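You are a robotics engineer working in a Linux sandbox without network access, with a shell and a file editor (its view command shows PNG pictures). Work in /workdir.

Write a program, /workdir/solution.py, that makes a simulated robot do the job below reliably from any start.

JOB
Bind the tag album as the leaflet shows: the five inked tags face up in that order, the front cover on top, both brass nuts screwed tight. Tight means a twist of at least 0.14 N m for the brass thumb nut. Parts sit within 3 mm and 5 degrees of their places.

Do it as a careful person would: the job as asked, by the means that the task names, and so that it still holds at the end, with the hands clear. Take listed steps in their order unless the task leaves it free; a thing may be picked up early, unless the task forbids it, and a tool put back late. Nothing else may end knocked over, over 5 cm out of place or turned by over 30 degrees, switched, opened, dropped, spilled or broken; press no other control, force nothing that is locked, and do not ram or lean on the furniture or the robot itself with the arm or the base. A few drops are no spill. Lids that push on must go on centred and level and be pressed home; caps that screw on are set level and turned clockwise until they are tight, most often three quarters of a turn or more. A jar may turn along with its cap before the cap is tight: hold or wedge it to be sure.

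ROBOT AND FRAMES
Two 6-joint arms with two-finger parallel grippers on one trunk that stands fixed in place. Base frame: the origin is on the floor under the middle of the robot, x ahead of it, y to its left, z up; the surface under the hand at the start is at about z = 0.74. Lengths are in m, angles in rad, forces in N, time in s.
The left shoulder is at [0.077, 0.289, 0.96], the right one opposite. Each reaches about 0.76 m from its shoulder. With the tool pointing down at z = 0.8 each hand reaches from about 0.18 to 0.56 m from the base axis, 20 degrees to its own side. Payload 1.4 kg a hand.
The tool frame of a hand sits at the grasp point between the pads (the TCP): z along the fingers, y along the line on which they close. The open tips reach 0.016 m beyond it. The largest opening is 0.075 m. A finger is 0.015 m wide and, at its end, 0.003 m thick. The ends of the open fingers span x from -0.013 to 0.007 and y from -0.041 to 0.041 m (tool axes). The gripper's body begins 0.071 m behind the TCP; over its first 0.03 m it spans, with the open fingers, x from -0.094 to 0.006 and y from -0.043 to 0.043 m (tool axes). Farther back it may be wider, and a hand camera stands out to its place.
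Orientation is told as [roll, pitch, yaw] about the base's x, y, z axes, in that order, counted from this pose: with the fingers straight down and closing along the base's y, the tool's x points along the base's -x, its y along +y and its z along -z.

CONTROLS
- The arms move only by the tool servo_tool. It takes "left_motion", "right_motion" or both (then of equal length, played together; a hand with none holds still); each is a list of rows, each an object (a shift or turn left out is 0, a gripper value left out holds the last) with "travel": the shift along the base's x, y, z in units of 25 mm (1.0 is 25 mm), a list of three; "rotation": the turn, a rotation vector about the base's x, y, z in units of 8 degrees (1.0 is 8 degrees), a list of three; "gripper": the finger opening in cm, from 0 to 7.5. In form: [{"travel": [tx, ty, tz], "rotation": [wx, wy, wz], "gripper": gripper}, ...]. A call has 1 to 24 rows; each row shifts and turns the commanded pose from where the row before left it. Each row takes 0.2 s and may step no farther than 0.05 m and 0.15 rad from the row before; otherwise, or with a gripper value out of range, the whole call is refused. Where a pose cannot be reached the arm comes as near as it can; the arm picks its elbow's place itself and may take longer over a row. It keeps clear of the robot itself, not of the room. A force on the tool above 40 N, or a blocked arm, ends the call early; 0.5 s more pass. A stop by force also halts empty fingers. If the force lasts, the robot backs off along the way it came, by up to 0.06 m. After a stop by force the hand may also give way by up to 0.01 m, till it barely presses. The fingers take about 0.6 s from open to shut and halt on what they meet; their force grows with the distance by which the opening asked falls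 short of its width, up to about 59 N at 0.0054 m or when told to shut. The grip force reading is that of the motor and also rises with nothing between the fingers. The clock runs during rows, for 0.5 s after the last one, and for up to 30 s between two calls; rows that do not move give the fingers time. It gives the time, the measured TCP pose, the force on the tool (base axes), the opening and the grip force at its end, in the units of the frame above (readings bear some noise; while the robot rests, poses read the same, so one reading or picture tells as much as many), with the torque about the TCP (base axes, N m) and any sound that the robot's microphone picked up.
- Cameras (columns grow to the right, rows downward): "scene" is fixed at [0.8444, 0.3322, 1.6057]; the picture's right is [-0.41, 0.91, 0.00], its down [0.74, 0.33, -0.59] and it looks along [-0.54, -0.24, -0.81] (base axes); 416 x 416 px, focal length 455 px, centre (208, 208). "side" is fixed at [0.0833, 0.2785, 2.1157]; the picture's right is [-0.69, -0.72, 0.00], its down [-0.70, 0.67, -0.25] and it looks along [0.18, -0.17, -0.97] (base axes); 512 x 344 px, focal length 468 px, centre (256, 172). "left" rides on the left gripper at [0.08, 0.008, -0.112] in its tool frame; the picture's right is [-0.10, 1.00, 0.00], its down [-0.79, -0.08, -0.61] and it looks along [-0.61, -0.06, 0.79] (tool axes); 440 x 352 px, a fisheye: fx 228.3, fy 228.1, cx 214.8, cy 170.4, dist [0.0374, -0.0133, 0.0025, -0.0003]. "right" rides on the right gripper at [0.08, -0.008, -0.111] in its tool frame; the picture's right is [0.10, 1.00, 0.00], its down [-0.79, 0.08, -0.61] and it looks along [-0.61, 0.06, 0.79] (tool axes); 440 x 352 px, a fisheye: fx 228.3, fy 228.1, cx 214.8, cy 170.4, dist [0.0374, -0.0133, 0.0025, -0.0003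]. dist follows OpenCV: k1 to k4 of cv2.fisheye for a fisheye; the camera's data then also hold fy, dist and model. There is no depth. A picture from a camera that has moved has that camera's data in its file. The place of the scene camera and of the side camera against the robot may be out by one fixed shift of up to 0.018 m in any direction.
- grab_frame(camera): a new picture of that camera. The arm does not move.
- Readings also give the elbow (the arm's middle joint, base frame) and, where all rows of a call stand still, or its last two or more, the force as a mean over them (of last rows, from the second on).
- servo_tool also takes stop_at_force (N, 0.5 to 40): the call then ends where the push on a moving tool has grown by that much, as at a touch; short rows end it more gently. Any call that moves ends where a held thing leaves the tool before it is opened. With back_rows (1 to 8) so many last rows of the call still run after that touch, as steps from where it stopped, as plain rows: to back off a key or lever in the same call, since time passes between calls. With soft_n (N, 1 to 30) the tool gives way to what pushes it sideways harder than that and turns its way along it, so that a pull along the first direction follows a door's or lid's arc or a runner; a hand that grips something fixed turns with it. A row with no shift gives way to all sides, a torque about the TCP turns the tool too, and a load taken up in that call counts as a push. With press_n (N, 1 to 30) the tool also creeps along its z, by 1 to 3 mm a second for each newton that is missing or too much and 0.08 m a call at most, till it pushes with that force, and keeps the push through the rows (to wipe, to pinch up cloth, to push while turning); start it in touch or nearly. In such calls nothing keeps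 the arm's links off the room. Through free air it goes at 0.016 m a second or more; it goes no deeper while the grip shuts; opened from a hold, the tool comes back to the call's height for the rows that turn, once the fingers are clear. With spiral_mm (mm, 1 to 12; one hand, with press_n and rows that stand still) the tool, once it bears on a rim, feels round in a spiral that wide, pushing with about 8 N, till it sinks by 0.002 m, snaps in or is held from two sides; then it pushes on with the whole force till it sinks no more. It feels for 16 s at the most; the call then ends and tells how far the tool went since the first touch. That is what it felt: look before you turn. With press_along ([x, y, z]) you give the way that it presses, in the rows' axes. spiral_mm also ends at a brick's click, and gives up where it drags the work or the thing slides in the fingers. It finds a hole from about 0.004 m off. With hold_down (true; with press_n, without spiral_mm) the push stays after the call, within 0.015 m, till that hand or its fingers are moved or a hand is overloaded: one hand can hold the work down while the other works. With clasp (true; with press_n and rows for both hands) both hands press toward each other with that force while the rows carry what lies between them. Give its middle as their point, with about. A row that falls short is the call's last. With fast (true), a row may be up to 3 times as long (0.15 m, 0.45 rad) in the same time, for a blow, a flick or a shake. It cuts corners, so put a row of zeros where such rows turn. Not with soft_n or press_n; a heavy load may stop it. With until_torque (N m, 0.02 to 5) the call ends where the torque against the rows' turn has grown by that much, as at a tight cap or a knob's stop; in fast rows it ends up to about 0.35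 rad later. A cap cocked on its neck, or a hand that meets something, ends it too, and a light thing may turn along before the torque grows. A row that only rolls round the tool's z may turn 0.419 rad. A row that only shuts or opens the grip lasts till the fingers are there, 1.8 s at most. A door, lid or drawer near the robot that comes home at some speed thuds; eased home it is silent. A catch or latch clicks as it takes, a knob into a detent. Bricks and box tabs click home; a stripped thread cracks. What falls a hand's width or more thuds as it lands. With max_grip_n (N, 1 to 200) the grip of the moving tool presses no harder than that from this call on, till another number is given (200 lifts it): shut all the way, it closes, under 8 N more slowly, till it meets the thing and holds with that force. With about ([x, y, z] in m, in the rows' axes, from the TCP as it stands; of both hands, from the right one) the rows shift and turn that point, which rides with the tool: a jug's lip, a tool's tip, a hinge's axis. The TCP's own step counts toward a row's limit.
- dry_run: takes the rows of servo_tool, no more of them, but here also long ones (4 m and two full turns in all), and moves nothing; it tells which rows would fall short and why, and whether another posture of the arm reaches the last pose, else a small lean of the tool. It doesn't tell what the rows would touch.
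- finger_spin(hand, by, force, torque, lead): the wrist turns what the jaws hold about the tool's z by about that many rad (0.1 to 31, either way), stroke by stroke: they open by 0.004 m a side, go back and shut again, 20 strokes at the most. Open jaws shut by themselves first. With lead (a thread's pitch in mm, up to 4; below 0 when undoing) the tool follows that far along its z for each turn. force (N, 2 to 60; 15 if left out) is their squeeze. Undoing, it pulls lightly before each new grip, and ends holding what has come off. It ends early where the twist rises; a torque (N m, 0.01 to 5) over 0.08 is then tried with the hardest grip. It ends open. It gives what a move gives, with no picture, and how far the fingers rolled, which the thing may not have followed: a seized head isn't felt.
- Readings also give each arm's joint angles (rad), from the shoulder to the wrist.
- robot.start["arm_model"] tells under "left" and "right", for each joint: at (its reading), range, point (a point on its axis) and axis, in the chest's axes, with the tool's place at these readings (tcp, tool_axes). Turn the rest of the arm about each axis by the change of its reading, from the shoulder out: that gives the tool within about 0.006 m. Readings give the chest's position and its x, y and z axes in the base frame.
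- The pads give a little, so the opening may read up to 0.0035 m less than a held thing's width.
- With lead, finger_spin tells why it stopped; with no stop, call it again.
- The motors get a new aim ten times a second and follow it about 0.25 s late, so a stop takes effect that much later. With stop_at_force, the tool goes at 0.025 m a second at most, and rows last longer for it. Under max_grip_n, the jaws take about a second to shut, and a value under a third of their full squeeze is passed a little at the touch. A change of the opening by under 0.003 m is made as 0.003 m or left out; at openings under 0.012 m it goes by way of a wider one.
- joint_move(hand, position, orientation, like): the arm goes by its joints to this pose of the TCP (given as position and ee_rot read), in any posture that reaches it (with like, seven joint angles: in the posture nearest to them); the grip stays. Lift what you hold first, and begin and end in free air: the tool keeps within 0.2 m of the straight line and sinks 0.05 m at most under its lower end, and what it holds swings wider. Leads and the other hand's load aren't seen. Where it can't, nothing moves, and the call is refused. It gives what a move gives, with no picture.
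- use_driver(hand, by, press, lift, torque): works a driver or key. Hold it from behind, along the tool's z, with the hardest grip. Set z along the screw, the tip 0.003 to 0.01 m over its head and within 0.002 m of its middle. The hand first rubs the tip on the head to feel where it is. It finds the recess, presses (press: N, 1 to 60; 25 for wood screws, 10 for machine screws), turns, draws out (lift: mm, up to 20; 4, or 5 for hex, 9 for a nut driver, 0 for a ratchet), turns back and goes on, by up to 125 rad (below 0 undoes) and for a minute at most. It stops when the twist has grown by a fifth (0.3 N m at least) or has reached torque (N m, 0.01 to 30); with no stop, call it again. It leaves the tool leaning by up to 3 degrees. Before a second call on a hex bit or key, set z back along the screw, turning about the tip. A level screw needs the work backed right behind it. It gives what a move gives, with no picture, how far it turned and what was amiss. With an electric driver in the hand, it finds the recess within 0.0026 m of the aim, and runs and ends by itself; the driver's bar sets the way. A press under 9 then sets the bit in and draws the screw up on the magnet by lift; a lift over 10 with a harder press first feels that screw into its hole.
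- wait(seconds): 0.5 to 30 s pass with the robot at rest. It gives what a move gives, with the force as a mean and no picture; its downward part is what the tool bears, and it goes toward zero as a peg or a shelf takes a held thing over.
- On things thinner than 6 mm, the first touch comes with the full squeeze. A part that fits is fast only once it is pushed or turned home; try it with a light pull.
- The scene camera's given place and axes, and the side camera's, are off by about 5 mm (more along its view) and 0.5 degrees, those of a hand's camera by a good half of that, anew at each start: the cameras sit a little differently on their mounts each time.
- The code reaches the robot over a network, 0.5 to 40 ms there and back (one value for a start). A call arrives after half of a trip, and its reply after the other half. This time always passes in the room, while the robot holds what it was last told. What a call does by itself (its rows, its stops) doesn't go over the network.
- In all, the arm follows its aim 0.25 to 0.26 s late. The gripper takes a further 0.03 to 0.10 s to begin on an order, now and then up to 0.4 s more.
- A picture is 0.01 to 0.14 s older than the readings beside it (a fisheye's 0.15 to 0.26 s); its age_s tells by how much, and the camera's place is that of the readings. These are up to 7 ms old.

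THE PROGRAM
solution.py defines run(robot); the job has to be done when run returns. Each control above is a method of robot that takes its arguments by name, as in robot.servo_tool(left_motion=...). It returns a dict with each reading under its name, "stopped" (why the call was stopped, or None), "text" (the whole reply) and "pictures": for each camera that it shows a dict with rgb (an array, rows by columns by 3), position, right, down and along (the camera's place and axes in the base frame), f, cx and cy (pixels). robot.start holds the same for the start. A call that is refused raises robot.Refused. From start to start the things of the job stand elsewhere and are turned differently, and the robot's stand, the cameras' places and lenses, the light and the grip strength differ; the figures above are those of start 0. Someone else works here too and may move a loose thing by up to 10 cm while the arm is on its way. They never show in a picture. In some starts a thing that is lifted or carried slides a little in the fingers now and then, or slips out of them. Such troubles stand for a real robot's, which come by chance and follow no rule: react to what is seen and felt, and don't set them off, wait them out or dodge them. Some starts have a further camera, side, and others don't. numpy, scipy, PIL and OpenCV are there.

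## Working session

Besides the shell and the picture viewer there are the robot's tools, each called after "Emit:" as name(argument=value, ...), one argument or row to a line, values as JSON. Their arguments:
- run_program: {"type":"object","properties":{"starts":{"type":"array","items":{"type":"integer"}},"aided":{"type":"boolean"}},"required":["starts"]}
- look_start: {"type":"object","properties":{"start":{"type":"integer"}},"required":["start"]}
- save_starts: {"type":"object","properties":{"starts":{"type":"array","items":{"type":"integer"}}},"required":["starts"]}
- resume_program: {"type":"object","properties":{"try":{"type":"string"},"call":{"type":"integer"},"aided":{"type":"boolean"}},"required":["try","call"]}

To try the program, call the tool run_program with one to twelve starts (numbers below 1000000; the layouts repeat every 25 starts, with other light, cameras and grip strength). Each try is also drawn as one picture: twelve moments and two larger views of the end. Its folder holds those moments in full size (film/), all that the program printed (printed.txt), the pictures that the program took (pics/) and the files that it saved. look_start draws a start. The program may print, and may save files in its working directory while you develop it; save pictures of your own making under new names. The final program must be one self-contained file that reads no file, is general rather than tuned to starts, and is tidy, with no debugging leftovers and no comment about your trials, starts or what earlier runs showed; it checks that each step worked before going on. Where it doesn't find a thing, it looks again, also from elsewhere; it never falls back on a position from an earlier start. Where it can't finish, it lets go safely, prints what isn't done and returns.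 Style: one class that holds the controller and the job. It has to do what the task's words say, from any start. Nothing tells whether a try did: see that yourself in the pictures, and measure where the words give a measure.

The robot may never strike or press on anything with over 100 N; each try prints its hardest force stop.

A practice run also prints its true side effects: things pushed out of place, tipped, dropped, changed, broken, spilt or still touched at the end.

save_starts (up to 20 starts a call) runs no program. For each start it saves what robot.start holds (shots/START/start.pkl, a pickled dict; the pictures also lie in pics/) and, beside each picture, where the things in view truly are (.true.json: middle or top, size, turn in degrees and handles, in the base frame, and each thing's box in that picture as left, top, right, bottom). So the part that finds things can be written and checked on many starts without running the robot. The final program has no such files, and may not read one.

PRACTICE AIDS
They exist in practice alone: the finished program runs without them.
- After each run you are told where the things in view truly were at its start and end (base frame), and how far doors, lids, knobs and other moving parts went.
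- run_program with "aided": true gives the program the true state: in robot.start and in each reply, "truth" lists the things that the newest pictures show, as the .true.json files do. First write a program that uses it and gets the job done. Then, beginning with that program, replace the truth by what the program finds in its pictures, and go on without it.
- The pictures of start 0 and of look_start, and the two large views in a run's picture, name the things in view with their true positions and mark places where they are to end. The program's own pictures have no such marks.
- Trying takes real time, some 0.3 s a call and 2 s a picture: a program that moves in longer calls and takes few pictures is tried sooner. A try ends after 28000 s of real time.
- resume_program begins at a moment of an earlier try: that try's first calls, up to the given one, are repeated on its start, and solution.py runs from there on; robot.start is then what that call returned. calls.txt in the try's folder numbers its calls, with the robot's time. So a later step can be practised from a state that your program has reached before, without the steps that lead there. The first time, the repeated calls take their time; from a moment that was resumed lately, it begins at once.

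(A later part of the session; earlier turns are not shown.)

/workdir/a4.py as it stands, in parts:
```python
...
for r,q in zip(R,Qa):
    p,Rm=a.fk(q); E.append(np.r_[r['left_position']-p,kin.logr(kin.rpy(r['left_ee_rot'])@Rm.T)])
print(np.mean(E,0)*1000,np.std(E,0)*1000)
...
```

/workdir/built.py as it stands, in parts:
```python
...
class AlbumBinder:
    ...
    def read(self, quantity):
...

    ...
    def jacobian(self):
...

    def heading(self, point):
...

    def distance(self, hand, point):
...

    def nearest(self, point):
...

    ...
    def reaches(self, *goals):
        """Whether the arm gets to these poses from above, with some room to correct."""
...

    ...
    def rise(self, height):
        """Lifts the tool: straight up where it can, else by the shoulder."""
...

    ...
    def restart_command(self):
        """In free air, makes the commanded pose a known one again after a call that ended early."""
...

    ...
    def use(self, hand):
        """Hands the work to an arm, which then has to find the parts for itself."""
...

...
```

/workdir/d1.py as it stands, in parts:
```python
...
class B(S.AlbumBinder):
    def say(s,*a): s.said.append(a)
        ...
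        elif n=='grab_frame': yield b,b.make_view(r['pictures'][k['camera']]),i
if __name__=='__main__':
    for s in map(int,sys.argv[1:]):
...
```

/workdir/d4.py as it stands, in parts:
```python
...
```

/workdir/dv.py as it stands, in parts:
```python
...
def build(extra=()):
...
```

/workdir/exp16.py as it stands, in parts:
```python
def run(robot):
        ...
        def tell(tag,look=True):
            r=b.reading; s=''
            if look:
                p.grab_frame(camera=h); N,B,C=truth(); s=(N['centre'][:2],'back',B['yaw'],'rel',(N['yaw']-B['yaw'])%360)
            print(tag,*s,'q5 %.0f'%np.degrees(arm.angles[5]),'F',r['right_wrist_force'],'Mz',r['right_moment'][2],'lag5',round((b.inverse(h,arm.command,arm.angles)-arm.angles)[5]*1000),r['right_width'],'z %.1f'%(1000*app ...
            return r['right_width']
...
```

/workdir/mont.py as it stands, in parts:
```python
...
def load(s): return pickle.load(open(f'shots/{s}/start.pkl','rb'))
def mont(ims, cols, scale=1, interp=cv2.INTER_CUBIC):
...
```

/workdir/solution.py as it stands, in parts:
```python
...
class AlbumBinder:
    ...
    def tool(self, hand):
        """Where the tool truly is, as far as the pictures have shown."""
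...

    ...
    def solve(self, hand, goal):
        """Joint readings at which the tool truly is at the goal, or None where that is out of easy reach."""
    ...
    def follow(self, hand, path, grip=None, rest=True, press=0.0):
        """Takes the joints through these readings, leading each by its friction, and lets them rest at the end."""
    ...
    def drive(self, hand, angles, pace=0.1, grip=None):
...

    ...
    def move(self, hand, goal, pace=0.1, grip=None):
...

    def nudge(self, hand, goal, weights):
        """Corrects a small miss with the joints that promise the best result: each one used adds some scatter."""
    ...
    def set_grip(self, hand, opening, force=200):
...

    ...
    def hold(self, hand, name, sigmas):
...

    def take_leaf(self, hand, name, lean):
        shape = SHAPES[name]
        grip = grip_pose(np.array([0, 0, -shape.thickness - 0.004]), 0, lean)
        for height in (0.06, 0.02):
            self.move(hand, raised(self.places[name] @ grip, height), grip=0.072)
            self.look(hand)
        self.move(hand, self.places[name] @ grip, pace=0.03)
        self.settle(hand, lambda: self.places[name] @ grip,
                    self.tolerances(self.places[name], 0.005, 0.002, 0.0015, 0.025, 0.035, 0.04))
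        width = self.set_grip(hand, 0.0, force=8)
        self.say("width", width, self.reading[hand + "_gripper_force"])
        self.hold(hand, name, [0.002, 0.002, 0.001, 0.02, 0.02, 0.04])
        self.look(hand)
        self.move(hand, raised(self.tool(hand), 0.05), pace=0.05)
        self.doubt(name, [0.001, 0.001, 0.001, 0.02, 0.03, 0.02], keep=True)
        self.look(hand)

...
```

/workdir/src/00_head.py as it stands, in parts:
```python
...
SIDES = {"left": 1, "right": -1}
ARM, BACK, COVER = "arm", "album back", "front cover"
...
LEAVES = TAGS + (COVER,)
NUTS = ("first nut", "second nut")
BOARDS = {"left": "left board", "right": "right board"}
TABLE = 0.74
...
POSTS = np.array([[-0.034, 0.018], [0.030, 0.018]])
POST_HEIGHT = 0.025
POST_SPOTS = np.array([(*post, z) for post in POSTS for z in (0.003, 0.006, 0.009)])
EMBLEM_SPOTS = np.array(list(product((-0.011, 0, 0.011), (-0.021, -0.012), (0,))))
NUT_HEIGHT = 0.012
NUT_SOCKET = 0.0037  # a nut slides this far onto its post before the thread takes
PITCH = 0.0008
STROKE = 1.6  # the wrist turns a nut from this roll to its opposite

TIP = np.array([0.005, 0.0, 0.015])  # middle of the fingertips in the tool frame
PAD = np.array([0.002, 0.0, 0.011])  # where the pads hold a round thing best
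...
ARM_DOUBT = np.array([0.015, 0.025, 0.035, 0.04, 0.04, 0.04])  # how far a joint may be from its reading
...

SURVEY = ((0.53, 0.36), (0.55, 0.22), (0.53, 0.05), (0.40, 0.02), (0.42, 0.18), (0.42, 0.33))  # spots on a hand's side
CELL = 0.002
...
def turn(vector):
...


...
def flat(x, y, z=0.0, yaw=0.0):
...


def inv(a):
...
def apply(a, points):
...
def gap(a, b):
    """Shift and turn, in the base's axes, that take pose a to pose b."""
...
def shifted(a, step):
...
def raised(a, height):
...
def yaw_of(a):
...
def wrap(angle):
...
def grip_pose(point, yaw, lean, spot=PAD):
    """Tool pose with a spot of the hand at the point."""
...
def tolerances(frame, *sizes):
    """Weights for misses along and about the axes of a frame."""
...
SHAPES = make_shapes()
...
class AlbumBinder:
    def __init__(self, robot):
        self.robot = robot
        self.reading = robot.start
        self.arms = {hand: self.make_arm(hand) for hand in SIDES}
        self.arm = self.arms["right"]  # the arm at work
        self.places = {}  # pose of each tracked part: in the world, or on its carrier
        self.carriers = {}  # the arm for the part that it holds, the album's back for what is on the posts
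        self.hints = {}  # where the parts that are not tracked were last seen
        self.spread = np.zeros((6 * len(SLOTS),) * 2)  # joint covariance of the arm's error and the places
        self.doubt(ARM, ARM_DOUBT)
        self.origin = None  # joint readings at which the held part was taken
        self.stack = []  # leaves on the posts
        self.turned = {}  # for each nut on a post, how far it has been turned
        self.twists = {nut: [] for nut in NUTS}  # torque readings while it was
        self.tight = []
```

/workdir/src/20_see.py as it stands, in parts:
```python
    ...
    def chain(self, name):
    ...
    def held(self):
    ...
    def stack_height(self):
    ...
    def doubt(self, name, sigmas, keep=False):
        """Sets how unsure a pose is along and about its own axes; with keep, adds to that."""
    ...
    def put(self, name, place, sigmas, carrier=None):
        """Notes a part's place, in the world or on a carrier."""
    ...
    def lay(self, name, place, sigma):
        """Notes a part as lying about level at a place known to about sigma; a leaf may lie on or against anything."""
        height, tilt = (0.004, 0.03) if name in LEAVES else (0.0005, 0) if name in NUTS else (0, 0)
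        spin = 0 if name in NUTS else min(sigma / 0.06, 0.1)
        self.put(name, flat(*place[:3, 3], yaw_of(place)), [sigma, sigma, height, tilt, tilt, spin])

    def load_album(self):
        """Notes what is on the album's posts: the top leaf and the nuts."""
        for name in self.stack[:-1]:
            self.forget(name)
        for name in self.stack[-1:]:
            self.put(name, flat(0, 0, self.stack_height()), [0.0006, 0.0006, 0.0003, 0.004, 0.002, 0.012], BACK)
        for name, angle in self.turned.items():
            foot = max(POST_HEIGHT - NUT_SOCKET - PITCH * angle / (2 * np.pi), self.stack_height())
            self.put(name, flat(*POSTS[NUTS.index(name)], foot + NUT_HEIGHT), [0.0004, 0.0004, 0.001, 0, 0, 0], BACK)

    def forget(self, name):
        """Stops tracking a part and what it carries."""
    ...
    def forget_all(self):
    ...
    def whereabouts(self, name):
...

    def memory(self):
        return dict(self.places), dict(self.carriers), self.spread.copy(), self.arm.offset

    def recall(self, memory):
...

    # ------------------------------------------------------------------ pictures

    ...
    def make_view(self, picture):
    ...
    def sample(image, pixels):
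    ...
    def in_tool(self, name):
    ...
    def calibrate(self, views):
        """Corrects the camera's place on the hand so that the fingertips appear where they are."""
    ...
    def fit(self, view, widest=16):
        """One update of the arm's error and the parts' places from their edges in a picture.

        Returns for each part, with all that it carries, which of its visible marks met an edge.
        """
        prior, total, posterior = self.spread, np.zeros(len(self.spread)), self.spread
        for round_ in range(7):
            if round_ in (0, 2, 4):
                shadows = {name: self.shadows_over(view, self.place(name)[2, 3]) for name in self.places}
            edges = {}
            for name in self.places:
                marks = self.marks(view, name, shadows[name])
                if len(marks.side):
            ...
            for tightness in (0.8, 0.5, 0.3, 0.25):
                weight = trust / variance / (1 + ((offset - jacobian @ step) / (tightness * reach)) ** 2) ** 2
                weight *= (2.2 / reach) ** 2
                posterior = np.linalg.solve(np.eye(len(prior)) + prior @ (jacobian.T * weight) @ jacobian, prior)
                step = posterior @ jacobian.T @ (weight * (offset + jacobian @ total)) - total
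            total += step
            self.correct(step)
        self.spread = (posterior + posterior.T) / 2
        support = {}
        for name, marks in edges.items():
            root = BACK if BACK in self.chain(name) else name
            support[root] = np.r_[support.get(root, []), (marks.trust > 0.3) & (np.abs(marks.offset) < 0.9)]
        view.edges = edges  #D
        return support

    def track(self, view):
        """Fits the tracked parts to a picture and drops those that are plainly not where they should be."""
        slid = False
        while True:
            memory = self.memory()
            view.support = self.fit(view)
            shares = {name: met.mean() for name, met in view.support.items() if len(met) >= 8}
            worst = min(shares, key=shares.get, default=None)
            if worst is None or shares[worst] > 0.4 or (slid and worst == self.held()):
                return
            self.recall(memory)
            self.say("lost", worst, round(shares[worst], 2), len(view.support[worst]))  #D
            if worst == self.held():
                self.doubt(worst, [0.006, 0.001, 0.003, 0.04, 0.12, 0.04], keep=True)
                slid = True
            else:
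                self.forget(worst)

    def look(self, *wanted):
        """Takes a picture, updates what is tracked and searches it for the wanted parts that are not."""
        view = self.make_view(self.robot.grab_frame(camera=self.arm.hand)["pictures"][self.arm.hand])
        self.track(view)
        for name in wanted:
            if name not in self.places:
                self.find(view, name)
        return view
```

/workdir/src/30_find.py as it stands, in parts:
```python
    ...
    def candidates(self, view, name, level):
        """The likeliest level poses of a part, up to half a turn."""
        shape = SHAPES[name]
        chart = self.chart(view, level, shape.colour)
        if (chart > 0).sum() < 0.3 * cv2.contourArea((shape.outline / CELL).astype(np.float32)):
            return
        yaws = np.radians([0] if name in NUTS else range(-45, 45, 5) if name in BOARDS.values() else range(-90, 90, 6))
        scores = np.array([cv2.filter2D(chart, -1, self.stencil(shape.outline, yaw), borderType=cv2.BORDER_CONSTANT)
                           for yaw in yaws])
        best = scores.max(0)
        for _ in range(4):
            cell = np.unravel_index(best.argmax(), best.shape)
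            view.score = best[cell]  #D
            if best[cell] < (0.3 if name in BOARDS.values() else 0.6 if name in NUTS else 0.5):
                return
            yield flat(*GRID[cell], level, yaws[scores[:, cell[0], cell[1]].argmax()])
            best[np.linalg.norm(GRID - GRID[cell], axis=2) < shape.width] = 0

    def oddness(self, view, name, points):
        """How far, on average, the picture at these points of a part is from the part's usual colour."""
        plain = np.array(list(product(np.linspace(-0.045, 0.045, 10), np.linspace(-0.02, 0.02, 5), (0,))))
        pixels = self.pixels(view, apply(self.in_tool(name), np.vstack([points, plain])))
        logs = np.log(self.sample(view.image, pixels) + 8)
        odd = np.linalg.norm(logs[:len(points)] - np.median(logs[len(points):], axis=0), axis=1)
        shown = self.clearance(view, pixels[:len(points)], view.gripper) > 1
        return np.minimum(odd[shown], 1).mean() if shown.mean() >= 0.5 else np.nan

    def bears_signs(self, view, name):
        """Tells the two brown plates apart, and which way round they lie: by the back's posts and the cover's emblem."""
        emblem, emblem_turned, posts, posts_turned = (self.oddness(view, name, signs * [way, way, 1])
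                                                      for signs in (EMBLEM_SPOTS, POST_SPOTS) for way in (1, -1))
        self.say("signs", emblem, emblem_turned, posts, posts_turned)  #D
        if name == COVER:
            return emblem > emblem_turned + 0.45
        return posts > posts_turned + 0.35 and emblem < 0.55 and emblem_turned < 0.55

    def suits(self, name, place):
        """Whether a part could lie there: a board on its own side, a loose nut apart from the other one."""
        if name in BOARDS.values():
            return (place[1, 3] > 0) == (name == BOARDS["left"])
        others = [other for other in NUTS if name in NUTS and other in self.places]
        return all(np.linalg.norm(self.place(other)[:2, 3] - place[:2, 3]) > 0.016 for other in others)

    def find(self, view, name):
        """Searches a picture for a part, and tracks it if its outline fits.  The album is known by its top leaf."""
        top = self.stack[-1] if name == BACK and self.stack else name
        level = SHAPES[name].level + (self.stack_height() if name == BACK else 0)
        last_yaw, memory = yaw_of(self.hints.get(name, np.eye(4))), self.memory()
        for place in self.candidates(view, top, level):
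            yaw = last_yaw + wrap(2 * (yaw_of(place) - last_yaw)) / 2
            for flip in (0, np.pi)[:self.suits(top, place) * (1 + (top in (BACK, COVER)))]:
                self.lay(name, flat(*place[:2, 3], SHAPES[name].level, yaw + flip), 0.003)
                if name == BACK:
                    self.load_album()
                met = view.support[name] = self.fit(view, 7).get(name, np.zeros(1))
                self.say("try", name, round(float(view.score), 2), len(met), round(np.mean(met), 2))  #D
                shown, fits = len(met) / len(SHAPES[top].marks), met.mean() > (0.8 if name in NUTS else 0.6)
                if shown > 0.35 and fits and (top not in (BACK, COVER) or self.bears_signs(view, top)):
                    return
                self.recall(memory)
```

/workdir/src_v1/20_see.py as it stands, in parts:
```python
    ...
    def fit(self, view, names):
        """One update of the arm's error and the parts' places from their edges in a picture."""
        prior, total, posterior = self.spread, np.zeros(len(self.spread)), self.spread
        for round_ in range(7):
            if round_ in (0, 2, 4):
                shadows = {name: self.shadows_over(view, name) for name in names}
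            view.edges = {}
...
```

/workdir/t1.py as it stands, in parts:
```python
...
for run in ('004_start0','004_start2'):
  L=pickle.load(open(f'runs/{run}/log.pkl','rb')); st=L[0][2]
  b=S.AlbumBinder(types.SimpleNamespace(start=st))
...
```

```bash
cd /workdir; python - <<'E'
s=open('src/30_find.py').read()
a=s.index('    def oddness'); b=s.index('    def suits')
s=s[:a]+'''    def bears_signs(self, view, name):
        """Tells the two brown plates apart, and which way round they lie: by the cover's emblem and the back's posts."""
        if name == COVER:
            self.say("signs", view.edges[COVER].met[view.edges[COVER].side >= 4].sum())  #D
            return view.edges[COVER].met[view.edges[COVER].side >= 4].sum() >= 11
        feet = np.array([(*post, z) for post in POSTS for z in (0.003, 0.006, 0.009)])
        pixels = self.pixels(view, apply(self.in_tool(BACK), [feet, feet * [-1, -1, 1], feet * [1, 0, 0]]))
        rgb = self.sample(view.image, pixels) + 8
        posts, opposite, plain = np.log(rgb[..., 1] / rgb[..., 2]).mean(1)
        self.say("signs", posts - plain, opposite - plain)  #D
        return posts > max(opposite, plain) + 0.15

'''+s[b:]
s=s.replace('''                met = view.support[name] = self.fit(view, 7).get(name, np.zeros(1))
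                self.say("try", name, round(float(view.score), 2), len(met), round(np.mean(met), 2))  #D
                shown, fits = len(met) / len(SHAPES[top].marks), met.mean() > (0.8 if name in NUTS else 0.6)
                if shown > 0.35 and fits and (top not in (BACK, COVER) or self.bears_signs(view, top)):
''','''                self.fit(view, 7)
                met = view.edges[top].met if top in view.edges else np.zeros(1)
                self.say("try", name, round(float(view.score), 2), len(met), round(np.mean(met), 2))  #D
                shown, fits = len(met) / len(SHAPES[top].marks), met.mean() > (0.8 if name in NUTS else 0.6)
                if shown > 0.35 and fits and (top not in (BACK, COVER) or self.bears_signs(view, top)):
''').replace("0.3 if name in BOARDS.values() else 0.6","0.33 if name in BOARDS.values() else 0.6")
open('src/30_find.py','w').write(s)
s=open('src/00_head.py').read()
s=''.join(l for l in s.splitlines(True) if not l.startswith(('POST_SPOTS','EMBLEM_SPOTS')))
open('src/00_head.py','w').write(s)
s=open('src/20_see.py').read()
a=s.index('        support = {}\n'); b=s.index('            worst = min(')
s=s[:a]+'''        view.edges = edges
        for marks in edges.values():
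            marks.met = (marks.trust > 0.3) & (np.abs(marks.offset) < 0.9)

    def support(self, view, name):
        """For each visible mark of a part and of what it carries, whether it met an edge."""
        return np.concatenate([[], *(marks.met for other, marks in view.edges.items() if name in self.chain(other))])

    def track(self, view):
        """Fits the tracked parts to a picture and drops those that are plainly not where they should be."""
        slid = False
        while True:
            memory = self.memory()
            self.fit(view)
            support = {name: self.support(view, name) for name in self.places if self.carriers.get(name) != BACK}
            shares = {name: met.mean() for name, met in support.items() if len(met) >= 8}
'''+s[b:]
s=s.replace('len(view.support[worst])','len(support[worst])').replace('''        """One update of the arm's error and the parts' places from their edges in a picture.

        Returns for each part, with all that it carries, which of its visible marks met an edge.
        """''','''        """One update of the arm's error and the parts' places from their edges in a picture."""''')
open('src/20_see.py','w').write(s)
E
(python d3.py r1.pkl 0 1 2 3 4 5 6 7 8 9 10 11 & python d3.py r2.pkl 12 13 14 15 16 17 18 19 20 21 23 24; wait); python d4.py
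python - <<'E'
import pickle,numpy as np
R=pickle.load(open('/workdir/r1.pkl','rb'))+pickle.load(open('/workdir/r2.pkl','rb'))
for n,k in(('album back',2),('front cover',1)):
    acc=[r[7][-1] for r in R if r[2]==n and r[4]]; rej=[x for r in R if r[2]==n for x in (r[7][:-1] if r[4] else r[7]) if len(x)==k]
    f=(lambda x:x[0]-max(x[1],0)) if k==2 else (lambda x:x[0])
    print(n,'acc',np.sort([f(x) for x in acc])[:12].round(2),'rej',np.sort([f(x) for x in rej])[-12:].round(2))
E
```

```text
left board visible 69 missed 2 good 113 bad 0 score [0.336 0.4  ] supp [0.71 0.83] t 0.35
    miss (13, 20) []
    miss (14, 11) []
right board visible 62 missed 6 good 126 bad 0 score [0.34 0.42] supp [0.62 0.7 ] t 0.35
    miss (14, 16) [(0.43, 67.0, 0.58)]
    miss (14, 18) [(0.41, 66.0, 0.59)]
    miss (14, 24) []
    miss (19, 16) [(0.46, 60.0, 0.53)]
    miss (20, 16) []
album back visible 104 missed 2 good 176 bad 0 score [0.54 0.72] supp [0.86 0.95] t 0.40
    miss (13, 24) [(0.79, 52.0, 1.0), (-0.07, 0.07), (0.79, 52.0, 1.0), (0.13, -0.01)]
    miss (15, 22) [(0.82, 52.0, 0.98), (0.08, -0.02), (0.82, 52.0, 0.98), (-0.01, 0.08)]
blue tag visible 35 missed 1 good 81 bad 0 score [0.53 0.69] supp [0.86 0.9 ] t 0.25
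    miss (17, 3) []
green tag visible 60 missed 0 good 132 bad 0 score [0.5455 0.76  ] supp [0.84 0.9 ] t 0.29
yellow tag visible 56 missed 1 good 115 bad 0 score [0.527 0.73 ] supp [0.87 0.95] t 0.30
    miss (21, 3) []
orange tag visible 21 missed 1 good 46 bad 0 score [0.545 0.66 ] supp [0.88 0.98] t 0.22
    miss (7, 13) []
pink tag visible 63 missed 2 good 121 bad 0 score [0.52 0.7 ] supp [0.78 0.88] t 0.32
    miss (21, 18) []
    miss (21, 20) []
front cover visible 41 missed 1 good 68 bad 0 score [0.5235 0.675 ] supp [0.68 0.78] t 0.41
    miss (8, 18) [(0.66, 68.0, 0.59), (0.66, 68.0, 0.59)]
first nut visible 138 missed 7 good 163 bad 1 score [0.641 0.76 ] supp [0.9  0.96] t 0.18
    BAD (17, 5) 0.071 0 [(0.62, 14.0, 1.0)]
    miss (1, 9) []
    miss (5, 28) []
    miss (10, 24) [(0.75, 24.0, 0.58)]
    miss (11, 28) []
    miss (12, 26) []
album back acc [0.15 0.15 0.15 0.16 0.16 0.17 0.18 0.19 0.21 0.21 0.21 0.22] rej [0.01 0.01 0.01 0.02 0.03 0.04 0.04 0.06 0.06 0.08 0.13 0.13]
front cover acc [11. 12. 12. 12. 12. 12. 12. 12. 12. 12. 14. 14.] rej [ 4.  5.  5.  5.  5.  5.  6.  6.  6.  7.  8. 10.]
```

```bash
cd /workdir; python - <<'E'
s=open('src/00_head.py').read()
s=s.replace('''SURVEY = ((0.53, 0.36), (0.55, 0.22), (0.53, 0.05), (0.40, 0.02), (0.42, 0.18), (0.42, 0.33))  # spots on a hand's side''',
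'''SURVEY = ((0.42, 0.33), (0.53, 0.36), (0.55, 0.22), (0.42, 0.18), (0.53, 0.05), (0.40, 0.02))  # spots on a hand's side''')
s=s.replace('''STROKE = 1.6  # the wrist turns a nut from this roll to its opposite
''','''STROKE = 1.6  # the wrist turns a nut from this roll to its opposite
STROKE_LEAN = 0.15  # brings the wrist nearly over the nut
''')
s=s.replace("        self.twists = {nut: [] for nut in NUTS}  # torque readings while it was\n","        self.twists = {nut: [] for nut in NUTS}  # the torques read on the way\n")
open('src/00_head.py','w').write(s)
s=open('src/20_see.py').read()
s=s.replace('''(0.004, 0.03) if name in LEAVES''','''(0.006, 0.04) if name in LEAVES''')
s=s.replace('''    def memory(self):''','''    def floor(self, point):
        """Height of what lies under a point: the album, a board or the table."""
        for name in (BACK, *BOARDS.values()):
            place = self.whereabouts(name)
            if place is not None and (np.abs(apply(inv(place), point)[:2]) < SHAPES[name].outline.max(0)).all():
                return SHAPES[name].level + (self.stack_height() if name == BACK else 0)
        return TABLE

    def memory(self):''')
s=s.replace('''        for name in self.stack[:-1]:
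            self.forget(name)
''','''        for name in [name for name, carrier in self.carriers.items() if carrier == BACK]:
            self.forget(name)
''')
open('src/20_see.py','w').write(s)
s=open('src/30_find.py').read()
a=s.index('    def suits')
s=s[:a]+'''    def suits(self, name, place):
        """Whether a part could lie there: a board on its own side, a loose nut on firm ground and not the other one."""
        if name in BOARDS.values():
            return (place[1, 3] > 0) == (name == BOARDS["left"])
        if name in NUTS:
            others = [self.place(other)[:2, 3] for other in NUTS if other in self.places]
            return (abs(self.floor(place[:3, 3]) + NUT_HEIGHT - place[2, 3]) < 0.001
                    and all(np.linalg.norm(other - place[:2, 3]) > 0.016 for other in others))
        return True

    def find(self, view, name):
        """Searches a picture for a part, and tracks it if its outline fits.  The album is known by its top leaf."""
        top = self.stack[-1] if name == BACK and self.stack else name
        height = self.stack_height() if name == BACK else 0
        levels = [SHAPES[name].level + height]
        if name in NUTS and self.stack:
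            levels += [TABLE + NUT_HEIGHT, SHAPES[BACK].level + self.stack_height() + NUT_HEIGHT]
        last_yaw, memory = yaw_of(self.hints.get(name, np.eye(4))), self.memory()
        for place in (place for level in levels for place in self.candidates(view, top, level) if self.suits(top, place)):
            yaw = last_yaw + wrap(2 * (yaw_of(place) - last_yaw)) / 2
            for flip in (0, np.pi) if top in (BACK, COVER) else (0,):
                self.lay(name, flat(*place[:2, 3], place[2, 3] - height, yaw + flip), 0.003)
                if name == BACK:
                    self.load_album()
                self.fit(view, 7)
                met = view.edges[top].met if top in view.edges else np.zeros(1)
                self.say("try", name, round(float(view.score), 2), len(met), round(np.mean(met), 2))  #D
                shown, fits = len(met) / len(SHAPES[top].marks), met.mean() > (0.8 if name in NUTS else 0.55)
                if shown > 0.35 and fits and (top not in (BACK, COVER) or self.bears_signs(view, top)):
                    return
                self.recall(memory)

    def sight(self, x, y, distance):
        """Moves the camera to where it sees a spot on the table past the fingers, or past the side of what they hold."""
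        point = np.array([x, y, TABLE])
        line = turn((-0.5 * SIDES[self.arm.hand] * (self.held() in LEAVES), -0.35, 0))[:, 2]
        for lean in np.arange(0.1, 0.65, 0.1):
            goal = grip_pose(point, self.heading(point), lean, self.arm.mount[:3, 3] + distance * line)
            if self.solve(goal) is not None:
                self.move(goal, grip=None if self.held() else 0.075)
                return True
        return False

    def survey(self, hand):
        """Looks over a hand's side of the table for the loose parts, and learns how its camera sits."""
        self.use(hand)
        loose = [name for name in (BACK, *LEAVES, *NUTS) if name not in (*self.stack, *self.turned)
                 and (name not in self.hints or self.nearest(self.hints[name][:3, 3]) == hand)]
        views = []
        for shift in (0, -0.06):
            views += [self.look(BOARDS[hand], *loose) for x, y in SURVEY if self.sight(x + shift, y * SIDES[hand], 0.3)]
            if BOARDS[hand] in self.places and self.calibrate(views):
                break
        self.forget_all()

    def hand_for(self, name):
        """The hand nearer to a part; one that is missing is first searched for on both sides."""
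        for hand in sorted(SIDES, key=lambda hand: hand != self.arm.hand):
            if self.whereabouts(name) is None:
                self.survey(hand)
        if self.whereabouts(name) is None:
            raise RuntimeError(f"the {name} is nowhere to be seen")
        return self.nearest(self.whereabouts(name)[:3, 3])

    def locate(self, name):
        """Finds a part anew: first where it was last seen, then round about."""
        self.forget(name)
        x, y = self.hints[name][:2, 3]
        for dx, dy in ((0, 0), (0.05, 0), (-0.08, 0), (0, 0.1), (0, -0.1), (0.11, 0)):
            if self.sight(x + dx, y + dy, 0.28 if dx or dy else 0.24):
                self.look(BOARDS[self.arm.hand], name)
                if name in self.places:
                    return
        if not self.held():
            del self.hints[name]
        raise RuntimeError(f"the {name} is no longer where it was")

'''
open('src/30_find.py','w').write(s)
E
cat > src/40_job.py <<'E'
    # ------------------------------------------------------------------ taking and placing

    def watch(self, name):
        """Looks, and makes sure that a part is still about where it was."""
        before = self.place(name)
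        view = self.look(name)
        if name not in self.places or np.linalg.norm(gap(before, self.place(name)) * [1, 1, 1, 0, 0, 0.1]) > 0.03:
            raise RuntimeError(f"the {name} is not where it was")
        return view

    def approach(self, name, goal, heights, grip=None):
        """Goes over a pose, which may change with what is seen of a part, and comes down towards it in steps."""
        start, end = self.tool(), raised(goal(), heights[0])
        legs = int(np.linalg.norm(end[:3, 3] - start[:3, 3]) / 0.13)
        for share in np.arange(1, legs + 1) / (legs + 1):
            halt = shifted(start, gap(start, end) * share)
            if self.solve(halt) is not None:
                self.move(halt)
                self.watch(name)
        for height in heights:
            self.move(raised(goal(), height), grip=grip)
            self.watch(name)

    def settle(self, name, goal, weights, tries):
        """Looks and corrects until the weighted miss from the goal is under one, or a little more in the end."""
        for attempt in range(tries):
            self.watch(name)
            miss = np.linalg.norm(weights @ gap(self.tool(), goal()))
            self.say("settle", attempt, round(miss, 2), gap(self.tool(), goal()) * 1000)  #D
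            if miss < 1 + 0.07 * attempt:
                return
            self.nudge(goal(), weights)
        raise RuntimeError(f"the hand does not come to rest at the {name}")

    def take(self, name, grip, opening, sizes, force, widths, lift):
        """Takes a part with the tool at a pose in its frame; sizes say how exactly, widths what the fingers should read."""
        def goal():
            return self.place(name) @ grip

        self.approach(name, goal, (0.06, 0.02), opening)
        self.move(goal(), 0.03)
        self.settle(name, goal, tolerances(flat(0, 0, 0, yaw_of(goal())), *sizes), 12)
        width = self.set_grip(0.0, force)
        self.say("grip", name, width, self.read("gripper_force"))  #D
        if not widths[0] < width < widths[1]:
            raise RuntimeError(f"the fingers missed the {name}")
        self.origin = self.arm.angles, opening
        self.put(name, self.in_tool(name), [0.002, 0.002, 0.001, 0.02, 0.02, 0.03], ARM)
        self.look()
        self.rise(lift)
        view = self.look()
        met = self.support(view, name)
        if len(met) >= 8 and met.mean() < 0.4:
            raise RuntimeError(f"the {name} did not come up with the fingers")

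    def release(self, opening):
        name = self.held()
        self.lay(name, self.place(name), 0.003)
        self.set_grip(opening)

    def put_back(self):
        """Returns what the hand holds to where it was taken."""
        name, (angles, opening) = self.held(), self.origin
        for height in (0.04, 0.001):
            self.move(raised(self.tool(angles), height), 0.06)
        self.release(opening)
        self.forget(name)
        self.rise(0.05)

    def slip_on(self, name, seat, holes, play, depth):
        """Lowers the held part by depth over the posts.

        seat is its pose on the album's back as its holes, given in its own frame, meet the posts' tops.  The last
        bit is done by the shoulder alone, as the other joints then stick and keep their aim.
        """
        def goal():
            return self.place(BACK) @ seat @ inv(self.places[name])

        def offsets():
            return apply(inv(self.place(BACK)) @ self.place(name), holes) - apply(seat, holes)

        self.doubt(BACK, [0.002, 0.002, 0, 0, 0, 0.02], keep=True)
        self.approach(BACK, goal, (0.04, 0.016))
        for _ in range(3):
            shoulder = self.jacobian()[:, 1] / self.jacobian()[2, 1]
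            rows = [*np.eye(6)[3:] / [[0.05], [0.05], [0.2]]]
            for hole in apply(self.place(BACK) @ seat, holes):
                motion = np.c_[np.eye(3), np.cross(np.eye(3), hole - goal()[:3, 3]).T]
                slope = motion @ shoulder
                rows += [*(motion[:2] - np.outer(slope[:2] / slope[2], motion[2])) / play, motion[2] / 0.005]
            self.move(shifted(goal(), shoulder * 0.005), 0.03)
            self.settle(BACK, lambda: shifted(goal(), shoulder * 0.005), np.array(rows), 20)
            lowest = goal()[2, 3] - depth - 0.002
            for attempt in range(6):
                left = min(depth + offsets()[:, 2].max(), self.tool()[2, 3] - lowest)
                self.say("lower", attempt, (offsets() * 1000).ravel(), round(left * 1000, 1))  #D
                if left < 0.0008:
                    break
                step = min(left, 0.009) + 0.0007 * attempt
                self.drive(self.arm.angles - np.eye(6)[1] * step / self.jacobian()[2, 1], 0.01)
                self.doubt(name, [0.0005, 0.0003, 0.0005, 0.02, 0.02, 0.005], keep=True)
                self.doubt(BACK, [0.001, 0.001, 0, 0, 0, 0.015], keep=True)
                self.watch(BACK)
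            if offsets()[:, 2].max() < -0.55 * depth and np.linalg.norm(offsets()[:, :2], axis=1).max() < 0.003:
                return
            self.move(raised(goal(), 0.016), 0.03)
            self.watch(BACK)
        raise RuntimeError(f"the {name} does not go onto the posts")

    # ------------------------------------------------------------------ the album's place

    def work_spot(self):
        """A pose between the boards' near ends where both hands reach the album and one can turn its nuts."""
        for name in BOARDS.values():
            self.hand_for(name)
        left, right = (apply(self.whereabouts(name), np.c_[SHAPES[name].outline, np.zeros(4)]) for name in BOARDS.values())
        x = np.clip(min(left[:, 0].min(), right[:, 0].min()) + 0.005, 0.36, 0.42)
        low, high = right[:, 1].max() + 0.08, left[:, 1].min() - 0.08

        def stretch(y):
            far_left, far_right = (self.distance(hand, POSTS[1] + [x, y]) for hand in SIDES)
            return max(max(far_left, far_right) - 0.075, min(far_left + 0.03, far_right))

        return flat(x, min(np.linspace(low, high, 15), key=stretch) if low < high else (low + high) / 2, SHAPES[BACK].level)

    def album_ready(self):
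        miss = gap(self.whereabouts(BACK), self.work_spot())
        return np.linalg.norm(miss[:2]) < 0.04 and (abs(miss[5]) < 0.3 or COVER in self.stack)

    def arrange(self):
        """Brings the album to the work spot if it is not there."""
        for _ in range(4):
            hand = self.hand_for(BACK)
            if self.album_ready():
                return
            self.use(hand)
            self.locate(BACK)
            self.shift_album(self.work_spot())
        raise RuntimeError("the album does not get to the work spot")

    def shift_album(self, spot):
        """Carries the album by a post to a spot, and turns it as far towards the spot's yaw as the wrist allows."""
        here = self.place(BACK)
        height = max(self.stack_height() + 0.0085, POST_HEIGHT - 0.009)
        for share, lean, roll, post in product((1, 0.7, 0.4, 0), (0.15, 0.3, 0.45, 0.6),
                                               sorted(np.linspace(-1.8, 1.8, 13), key=abs), POSTS):
            point = apply(here, [*post, height])
            grip = inv(here) @ grip_pose(point, self.heading(point) + roll, lean)
            there = flat(*spot[:3, 3], yaw_of(here) + share * wrap(yaw_of(spot) - yaw_of(here)))
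            if self.reaches(here @ grip, there @ grip):
                break
        else:
            raise RuntimeError("the album is out of reach")
        self.say("shift", share, lean, roll, post)  #D
        lift = 0.006 if self.stack else 0.035
        self.take(BACK, grip, 0.04, (0.002, 0.004, 0.002, 0.04, 0.06, 0.2), 200, (0.001, 0.021), lift)
        self.move(raised(there, lift) @ inv(self.places[BACK]), 0.08)
        self.look()
        for _ in range(2):
            self.move(there @ inv(self.places[BACK]), 0.03)
            self.look()
        there = flat(*self.place(BACK)[:2, 3], SHAPES[BACK].level, yaw_of(self.place(BACK)))
        self.release(0.04)
        self.lay(BACK, there, 0.003)
        self.doubt(ARM, ARM_DOUBT / 5, keep=True)
        self.look(BACK)
        self.rise(0.05)
        self.look(BACK)

    # ------------------------------------------------------------------ leaves and nuts

    def fetch(self, name, take):
        """Gets a part into the nearer hand, with the album ready and found by that hand."""
        if not self.held():
            self.arrange()
            self.use(self.hand_for(name))
            apart = np.linalg.norm(gap(self.whereabouts(name), self.whereabouts(BACK))[:2])
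            if BACK not in self.places and (apart > 0.08 or name in NUTS):
                self.locate(BACK)
            self.locate(name)
            take(name)
        if BACK not in self.places:
            self.locate(BACK)

    def take_leaf(self, name):
        shape, place = SHAPES[name], self.place(name)
        sides = apply(place, [(0, side * (shape.width / 2 + 0.002), -shape.thickness) for side in (-1, 1)])
        depth = shape.thickness + np.clip(min(side[2] - self.floor(side) for side in sides) / 2, 0.001, 0.004)
        on_album = raised(self.whereabouts(BACK), POST_HEIGHT)
        for shift, lean in product((0, -0.015, -0.03), (0.35, 0.45, 0.25, 0.55, 0.15)):
            grip = grip_pose(np.array([shift, 0, -depth]), 0, lean, TIP)
            if self.reaches(place @ grip, on_album @ grip):
                self.say("leaf grip", shift, lean, round(depth, 4))  #D
                return self.take(name, grip, 0.072, (0.005, 0.002, 0.0015, 0.025, 0.04, 0.04), 8,
                                 (shape.width - 0.004, shape.width + 0.003), 0.04)
        raise RuntimeError(f"the {name} is out of reach")

    def add_leaf(self, name):
        self.fetch(name, self.take_leaf)
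        thickness = SHAPES[name].thickness
        self.slip_on(name, flat(0, 0, POST_HEIGHT + thickness), np.c_[POSTS, [-thickness] * 2], 0.0009, 0.007)
        self.release(0.07)
        self.stack.append(name)
        self.load_album()
        self.doubt(name, [0.0015, 0.0015, 0.004, 0.08, 0.04, 0.03])
        self.doubt(BACK, [0.001, 0.001, 0, 0, 0, 0.015], keep=True)
        self.look()
        self.rise(0.04)
        view = self.look()
        seated = name in view.edges and view.edges[name].met.mean() > 0.55
        if seated:
            miss = gap(flat(0, 0, self.stack_height()), self.places[name])
            self.say("seated", name, round(view.edges[name].met.mean(), 2), miss * 1000)  #D
            seated = (np.abs(miss) < [0.003, 0.003, 0.004, 0.09, 0.06, 0.07]).all()
        if not seated:
            self.stack.pop()
        if BACK in self.places:
            self.load_album()
        if not seated:
            raise RuntimeError(f"the {name} does not lie flat on the album")

    def take_nut(self, name):
        """Takes a nut so that the hand can also hold it over its post."""
        place = self.place(name)
        post = apply(self.place(BACK), [*POSTS[NUTS.index(name)], POST_HEIGHT + NUT_HEIGHT])
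        self.lay(name, flat(*place[:3, 3], self.heading(place[:3, 3])), 0.003)
        for lean in (0.25, 0.35, 0.45, 0.55, 0.62, 0.15):
            grip = grip_pose(np.array([0, 0, -0.004]), 0, lean)
            if self.reaches(self.place(name) @ grip, flat(*post, self.heading(post)) @ grip):
                self.say("nut grip", lean)  #D
                return self.take(name, grip, 0.038, (0.0015, 0.003, 0.0015, 0.03, 0.05, 0.2), 25, (0.0175, 0.021), 0.04)
        raise RuntimeError(f"the {name} is out of reach")

    def add_nut(self, name):
        self.fetch(name, self.take_nut)
        top = [*POSTS[NUTS.index(name)], POST_HEIGHT + NUT_HEIGHT]
        yaw = self.heading(apply(self.place(BACK), top)) - yaw_of(self.place(BACK))
        self.slip_on(name, flat(*top, yaw), np.array([[0, 0, -NUT_HEIGHT]]), 0.0007, NUT_SOCKET + 0.0005)
        self.release(0.045)
        self.turned[name] = 0.0
        self.load_album()
        self.check_nut(name, self.look())

    def check_nut(self, name, view):
        """Makes sure that a nut is on its post."""
        met = self.support(view, name)
        self.say("nut seen", len(met), met.mean() if len(met) else 0, self.places.get(name, np.eye(4))[:3, 3] * 1000)  #D
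        if met.sum() < 8 and self.turned[name] < 6:
            del self.turned[name]
            self.forget(name)
            raise RuntimeError(f"the {name} is not on its post")

    def at_nut(self, name, roll):
        """Tool pose with the pads round a nut on its post and the fingertips just clear of the cover."""
        point = apply(self.place(BACK), [*self.places[name][:2, 3], self.stack_height() + 0.0095])
        return grip_pose(point, self.heading(point) + roll, STROKE_LEAN)

    def grip_nut(self, name):
        def goal():
            return self.at_nut(name, STROKE)

        if np.linalg.norm(apply(self.tool(), PAD) - apply(goal(), PAD)) > 0.012:
            self.approach(BACK, goal, (0.05, 0.025), 0.045)
            self.move(goal(), 0.03)
        else:
            self.move(goal())
        self.settle(BACK, goal, tolerances(flat(0, 0, 0, yaw_of(goal())), 0.0015, 0.002, 0.0015, 0.035, 0.05, 0.1), 12)
        width = self.set_grip(0.0)
        self.say("grip", name, width, self.read("gripper_force"))  #D
        if not 0.0175 < width < 0.021:
            raise RuntimeError(f"the fingers missed the {name}")

    def stroke(self, name, press):
        """Turns the gripped nut clockwise, bearing down so that the album stays; True once it is tight."""
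        twists, first = self.twists[name], len(self.twists[name])
        centre, start, album = apply(self.at_nut(name, 0), PAD), self.turned[name], yaw_of(self.place(BACK))
        seat = 2 * np.pi * (POST_HEIGHT - NUT_SOCKET - self.stack_height()) / PITCH
        roll, along = STROKE, 0.0
        while roll > 0.1 - STROKE:
            extra = np.array(twists[-3:]) - np.median(twists) if len(twists) > 3 else np.zeros(1)
            rising, near = extra.mean() > 0.04 or extra[-1] > 0.08, self.turned[name] > seat - 5
            step = min(0.2 if rising else 0.5 if near else 1.6, roll + STROKE)
            roll -= step
            self.move(grip_pose(centre, self.heading(centre) + roll, STROKE_LEAN), press=press if near or rising else 5)
            lever = self.tool()[:3, 3] - apply(self.tool(), PAD)
            twists.append(self.read("moment")[2] + np.cross(lever, self.read("wrist_force"))[2])
            if self.read("width") < 0.0172:
                raise RuntimeError(f"the {name} slipped in the fingers")
            if near or rising or roll < 0.1 - STROKE:
                self.doubt(BACK, [0.003, 0.003, 0, 0, 0, 0.1], keep=True)
                self.watch(BACK)
                along = wrap(album - yaw_of(self.place(BACK)))
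            self.turned[name] = start + STROKE - roll - along
            self.say("turn", round(self.turned[name], 2), round(twists[-1], 3), round(np.median(twists), 3), "along", round(along, 2), self.read("wrist_force"), self.read("width"))  #D
            if len(twists) >= first + 3 and np.mean(twists[-3:]) > np.median(twists) + 0.13:
                return True
            if along > 0.3:
                break
        return False

    def tighten(self, name):
        """Screws a nut down stroke by stroke until it has been felt tight in two grips."""
        self.arrange()
        post = apply(self.whereabouts(BACK), [*POSTS[NUTS.index(name)], 0])
        if self.distance(self.arm.hand, post) > 0.475:
            self.use(self.nearest(post))
        if BACK not in self.places:
            self.locate(BACK)
        felt = 0
        for _ in range(24):
            self.grip_nut(name)
            felt += self.stroke(name, 15)
            self.follow(np.array([self.arm.angles]))
            self.set_grip(0.045)
            self.doubt(BACK, [0.002, 0.002, 0, 0, 0, 0.04], keep=True)
            self.load_album()
            self.check_nut(name, self.watch(BACK))
            if felt == 2:
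                self.rise(0.05)
                return
        raise RuntimeError(f"the {name} does not get tight")

    def fit_nut(self, name):
        if name not in self.turned:
            self.add_nut(name)
        self.tighten(name)
        self.tight.append(name)

    # ------------------------------------------------------------------ the whole job

    def back_off(self, keep_hold):
        """Gets the hand into free air after a mishap."""
        name = self.held()
        if name and self.read("width") < (0.0008 if name == BACK else 0.7 * SHAPES[name].width):
            self.forget(name)
        if not self.held():
            self.set_grip(min(0.075, max(0.045, self.read("width") + 0.02)))
        self.rise(np.clip(TABLE + 0.08 - apply(self.tool(), TIP)[2], 0.01, 0.08))
        self.restart_command()
        if self.held() == BACK or self.held() and not keep_hold:
            self.put_back()

    def persist(self, step, *arguments):
        """Does a step, and after a mishap takes it up again from what is then seen."""
        for attempt in range(7):
            try:
                if attempt:
                    self.back_off(keep_hold=attempt % 2)
                return step(*arguments)
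            except (RuntimeError, self.robot.Refused) as mishap:
                print(f"Mishap: {mishap}.")
                self.say("MISHAP", mishap)  #D
        raise RuntimeError("a step failed again and again")

    def run(self):
        try:
            self.persist(self.use, "left")
            for hand in ("right", "left"):
                self.persist(self.survey, hand)
            for name in LEAVES:
                self.persist(self.add_leaf, name)
            for name in NUTS:
                self.persist(self.fit_nut, name)
        except RuntimeError as mishap:
            print(f"Giving up: {mishap}.")
            self.persist(self.back_off, False)
        self.persist(self.park)
        undone = [name for name in LEAVES + NUTS if name not in self.stack + self.tight]
        print("Not done: " + ", ".join(undone) + "." if undone else "The album is bound and both nuts are tight.")

E
cat > devlog.py <<'E'

import pickle as _pickle, time as _time, traceback as _tb
class _Proxy:
    def __init__(s, robot):
        s._r = robot; s.start = robot.start; s.Refused = robot.Refused; s.log = [('start', {}, robot.start, None)]; s.tag = None; s.notes=[]
    def __getattr__(s, name):
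        f = getattr(s._r, name)
        def call(**k):
            r = f(**k)
            if 'pictures' in r and name!='grab_frame': r['pictures']={}
            s.log.append((name, k, r, s.tag))
            if r.get('stopped') or 'reach' in r['text']: s.notes.append('%d ! %s %s %s'%(len(s.log) - 1, name, r.get('stopped'), [l for l in r['text'].split('\n') if 'reach' in l]))
            return r
        return call
    def save(s):
        for e in s.log:
            for p in e[2].get('pictures',{}).values():
                if isinstance(p.get('rgb'),np.ndarray) and e[0]!='start': p['jpg']=cv2.imencode('.jpg',p.pop('rgb'),[cv2.IMWRITE_JPEG_QUALITY,96,cv2.IMWRITE_JPEG_SAMPLING_FACTOR,cv2.IMWRITE_JPEG_SAMPLING_FACTOR_444])[1]
        _pickle.dump(s.log, open('log.pkl', 'wb')); open('notes.txt','w').write('\n'.join(s.notes)+'\n')
np.set_printoptions(precision=1, suppress=True, linewidth=200, legacy='1.25')
_NAMES={'album back':BACK,'album front cover':COVER,'album tag board':'left board','album cover board':'right board',**{c+' album tag':c+' tag' for c in('blue','green','yellow','orange','pink')}}
_STATE=('places','carriers','hints','spread','origin','stack','turned','twists','tight')
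class Dev(AlbumBinder):
    def say(s,*a): s.robot.notes.append('%d %.0fs %s '%(len(s.robot.log)-1,s.reading['time_s'],s.arm.hand[0])+' '.join(str(x) for x in a))
    def look(s,*a,**k):
        v=AlbumBinder.look(s,*a,**k); s.snap(v); return v
    def persist(s,step,*a):
        s.say('==',step.__name__,*a); return AlbumBinder.persist(s,step,*a)
    def snap(s,v):
        import copy
        s.robot.log[-1]=s.robot.log[-1][:3]+(dict(state=copy.deepcopy({k:getattr(s,k) for k in _STATE}),opening=v.opening,hand=s.arm.hand,
            arms={h:copy.deepcopy({k:x for k,x in vars(a).items() if k not in('known','axes','points','rest','limits','zero')}) for h,a in s.arms.items()},
            edges={n:(m.strip[:,[1,-2]].astype(np.float16),m.met) for n,m in v.edges.items()}),)
def resume(p,blob):
    import base64,zlib
    st,m,reading=_pickle.loads(zlib.decompress(base64.b64decode(blob)))
    p.start=st; p.log[0]=('start',{},st,None); b=Dev(p); b.reading=reading
    b.__dict__.update(m['state'])
    for h,d in m['arms'].items(): b.arms[h].__dict__.update(d)
    b.arm=b.arms[m['hand']]
    return b
def guarded(robot,job):
    p=_Proxy(robot); t=_time.process_time()
    try: job(p)
    except Exception: _tb.print_exc()
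    finally: p.save(); print('calls',len(p.log),'pictures',sum(e[0]=='grab_frame' for e in p.log),'cpu %.0f'%(_time.process_time()-t))
E
cat > mk.py <<'E'
"""mk.py exp.py [run call]: builds solution.py for a practice run, optionally with the state at a grab_frame call embedded; mk.py final: the tidy program"""
import sys,glob,pickle,zlib,base64,numpy as np
from dv import *
src=''.join(open(f).read() for f in sorted(glob.glob('src/*.py')))
if sys.argv[1]=='final':
    open('solution.py','w').write(''.join(l for l in src.splitlines(True) if not l.rstrip().endswith('#D'))+'\ndef run(robot):\n    AlbumBinder(robot).run()\n'); sys.exit()
src+=open('devlog.py').read()
if len(sys.argv)>2:
    L=pickle.load(open(glob.glob(f'runs/{sys.argv[2]}/log.pkl')[0],'rb')); i=int(sys.argv[3]); m=dict(L[i][3]); m.pop('edges')
    st=dict(L[0][2]); st['pictures']={k:{a:b for a,b in p.items() if a!='rgb'} for k,p in st['pictures'].items()}
    reading=[r for n,k,r,_ in L[:i+1] if 'left_position' in r][-1]; reading={k:v for k,v in reading.items() if k!='pictures'}
    src+='BLOB=%r\n'%base64.b64encode(zlib.compress(pickle.dumps((st,m,reading))))
open('solution.py','w').write(src+open(sys.argv[1]).read())
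E
cat > full.py <<'E'

def run(robot):
    guarded(robot,lambda p:Dev(p).run())
E
cat > vw.py <<'E'
import sys; from dv import *
def load_log(run):
    g=glob.glob(f'runs/{run}/log.pkl') or glob.glob(f'runs/{run}*/log.pkl'); return pickle.load(open(g[0],'rb'))
def restore(S,L,i):
    import copy
    class B(S.AlbumBinder):
        def say(s,*a): print('  ',*a)
    b=B(types.SimpleNamespace(start=L[0][2])); m=L[i][3]
    b.reading=[r for n,k,r,_ in L[:i+1] if 'left_position' in r][-1]
    b.__dict__.update(copy.deepcopy(m['state']))
    for h,d in m['arms'].items(): b.arms[h].__dict__.update(copy.deepcopy(d))
    b.arm=b.arms[m['hand']]; p=dict(L[i][2]['pictures'][m['hand']])
    if 'jpg' in p: p['rgb']=cv2.imdecode(p['jpg'],1)
    return b,b.make_view(p),m
def show(S,L,i,scale=2,box=(60,0,380,250),raw=False,gamma=.75):
    b,v,m=restore(S,L,i)
    im=cv2.resize((255*(v.image/255.)**gamma).astype(np.uint8),None,fx=scale,fy=scale,interpolation=cv2.INTER_CUBIC)
    P=lambda u:tuple(int(round(x)) for x in np.clip(((np.asarray(u,float)+.5)*scale-.5)*8,-1e6,1e6))
    if not raw:
        for n,(st,good) in m['edges'].items():
            for s,g in zip(st,good): cv2.line(im,P(s[0]),P(s[1]),(0,255,255) if g else (255,0,0),1,cv2.LINE_AA,3)
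        if S.BACK in b.places:
            for p in S.POSTS: cv2.circle(im,P(b.pixels(v,S.apply(b.in_tool(S.BACK),[*p,S.POST_HEIGHT]))),10,(255,255,255),-1,cv2.LINE_AA,3)
        n=b.held()
        if n:
            for p in (S.POSTS if n in S.LEAVES else [(0,0)]): cv2.circle(im,P(b.pixels(v,S.apply(b.in_tool(n),[*p,0]))),20,(0,255,0),1,cv2.LINE_AA,3)
    x0,y0,x1,y1=[int(t*scale) for t in box]; im=im[y0:y1,x0:x1].copy(); cv2.putText(im,str(i),(4,18),0,.6,(255,255,0),2); return im
if __name__=='__main__':
    import argparse; A=argparse.ArgumentParser(); A.add_argument('run'); A.add_argument('calls'); A.add_argument('-s',type=float,default=1.3); A.add_argument('-c',type=int,default=3); A.add_argument('-b',default='60,0,380,250'); A.add_argument('-r',action='store_true'); A.add_argument('-v',action='store_true'); a=A.parse_args()
    S=build(); L=load_log(a.run); idx=[]
    for t in a.calls.split(','):
        lo,hi=(t.split('-')*2)[:2]; idx+=[i for i in range(int(lo),min(int(hi)+1,len(L))) if L[i][0]=='grab_frame' and isinstance(L[i][3],dict)]
    if a.v:
        for i in idx: print(i,{k:(round(x[1].mean(),2),len(x[1])) for k,x in L[i][3]['edges'].items()})
    save('v/a.png',mont([show(S,L,i,a.s,[int(x) for x in a.b.split(',')],a.r) for i in idx],a.c))
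E
python - <<'E'
from dv import *
S=build(); ALL=pickle.load(open('layouts.pkl','rb'))
class B(S.AlbumBinder):
    def say(s,*a): s.out.append(a[1:3])
    def take(s,*a): pass
for s,T in ALL.items():
    b=B(types.SimpleNamespace(start=load(s))); b.out=[]
    for n in T: b.lay(n,T[n],.001)
    spot=b.work_spot(); b.lay(S.BACK,spot,.001)
    for n in S.LEAVES+S.NUTS:
        b.arm=b.arms[b.nearest(T[n][:3,3])]
        try: (b.take_nut if n in S.NUTS else b.take_leaf)(n)
        except RuntimeError as e: b.out.append(('FAIL',n))
    d=[round(float(b.distance(h,S.apply(spot,[.03,.018,0]))),3) for h in S.SIDES]
    print(s,spot[:2,3].round(3).tolist(),d,[x for x in b.out if x not in((0,.35),(.25,))])
E
df -h /workdir | tail -1; du -sh runs
```

```text
0 [0.36, 0.038] [0.41, 0.486] []
1 [0.42, 0.069] [0.444, 0.549] [(0, 0.45), (0.45,), (0.45,)]
2 [0.36, 0.044] [0.407, 0.49] []
3 [0.36, 0.053] [0.402, 0.496] []
4 [0.36, -0.074] [0.485, 0.411] []
5 [0.36, -0.076] [0.487, 0.409] []
6 [0.36, -0.062] [0.477, 0.418] []
7 [0.42, -0.081] [0.533, 0.456] [(0, 0.55), (0.45,), (0.45,)]
8 [0.36, -0.036] [0.458, 0.434] []
9 [0.36, 0.063] [0.396, 0.504] [(0.35,)]
10 [0.36, 0.044] [0.407, 0.49] []
11 [0.36, -0.075] [0.486, 0.41] []
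12 [0.36, -0.075] [0.486, 0.41] []
13 [0.36, -0.075] [0.486, 0.41] []
14 [0.394, 0.069] [0.422, 0.531] [(0, 0.45), (0.35,), (0.35,)]
15 [0.36, -0.035] [0.458, 0.435] []
16 [0.36, -0.045] [0.465, 0.428] []
17 [0.36, -0.075] [0.486, 0.41] []
18 [0.36, -0.059] [0.475, 0.42] []
19 [0.36, -0.07] [0.482, 0.413] []
20 [0.36, 0.061] [0.397, 0.502] []
21 [0.36, 0.061] [0.398, 0.502] []
22 [0.36, 0.051] [0.403, 0.495] []
23 [0.36, -0.055] [0.472, 0.422] []
24 [0.375, 0.067] [0.407, 0.517] [(0.35,)]
/dev/vda        252G  2.6G   79G   4% /
1.1G	runs
```

```bash
cd /workdir; python - <<'E'
s=open('src/40_job.py').read()
s=s.replace('''        def stretch(y):
            far_left, far_right = (self.distance(hand, POSTS[1] + [x, y]) for hand in SIDES)
            return max(max(far_left, far_right) - 0.075, min(far_left + 0.03, far_right))

        return flat(x, min(np.linspace(low, high, 15), key=stretch) if low < high else (low + high) / 2, SHAPES[BACK].level)
''','''        def strain(y):
            near, far = sorted(self.distance(hand, POSTS[1] + [x, y]) for hand in SIDES)
            return max(near, far - 0.075, 0.455) + 0.1 * abs(y + 0.03)

        return flat(x, min(np.linspace(low, high, 15), key=strain), SHAPES[BACK].level)
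''')
open('src/40_job.py','w').write(s)
E
python mk.py full.py; python -c "import ast;ast.parse(open('/workdir/solution.py').read())"
```

```text
(no output)
```

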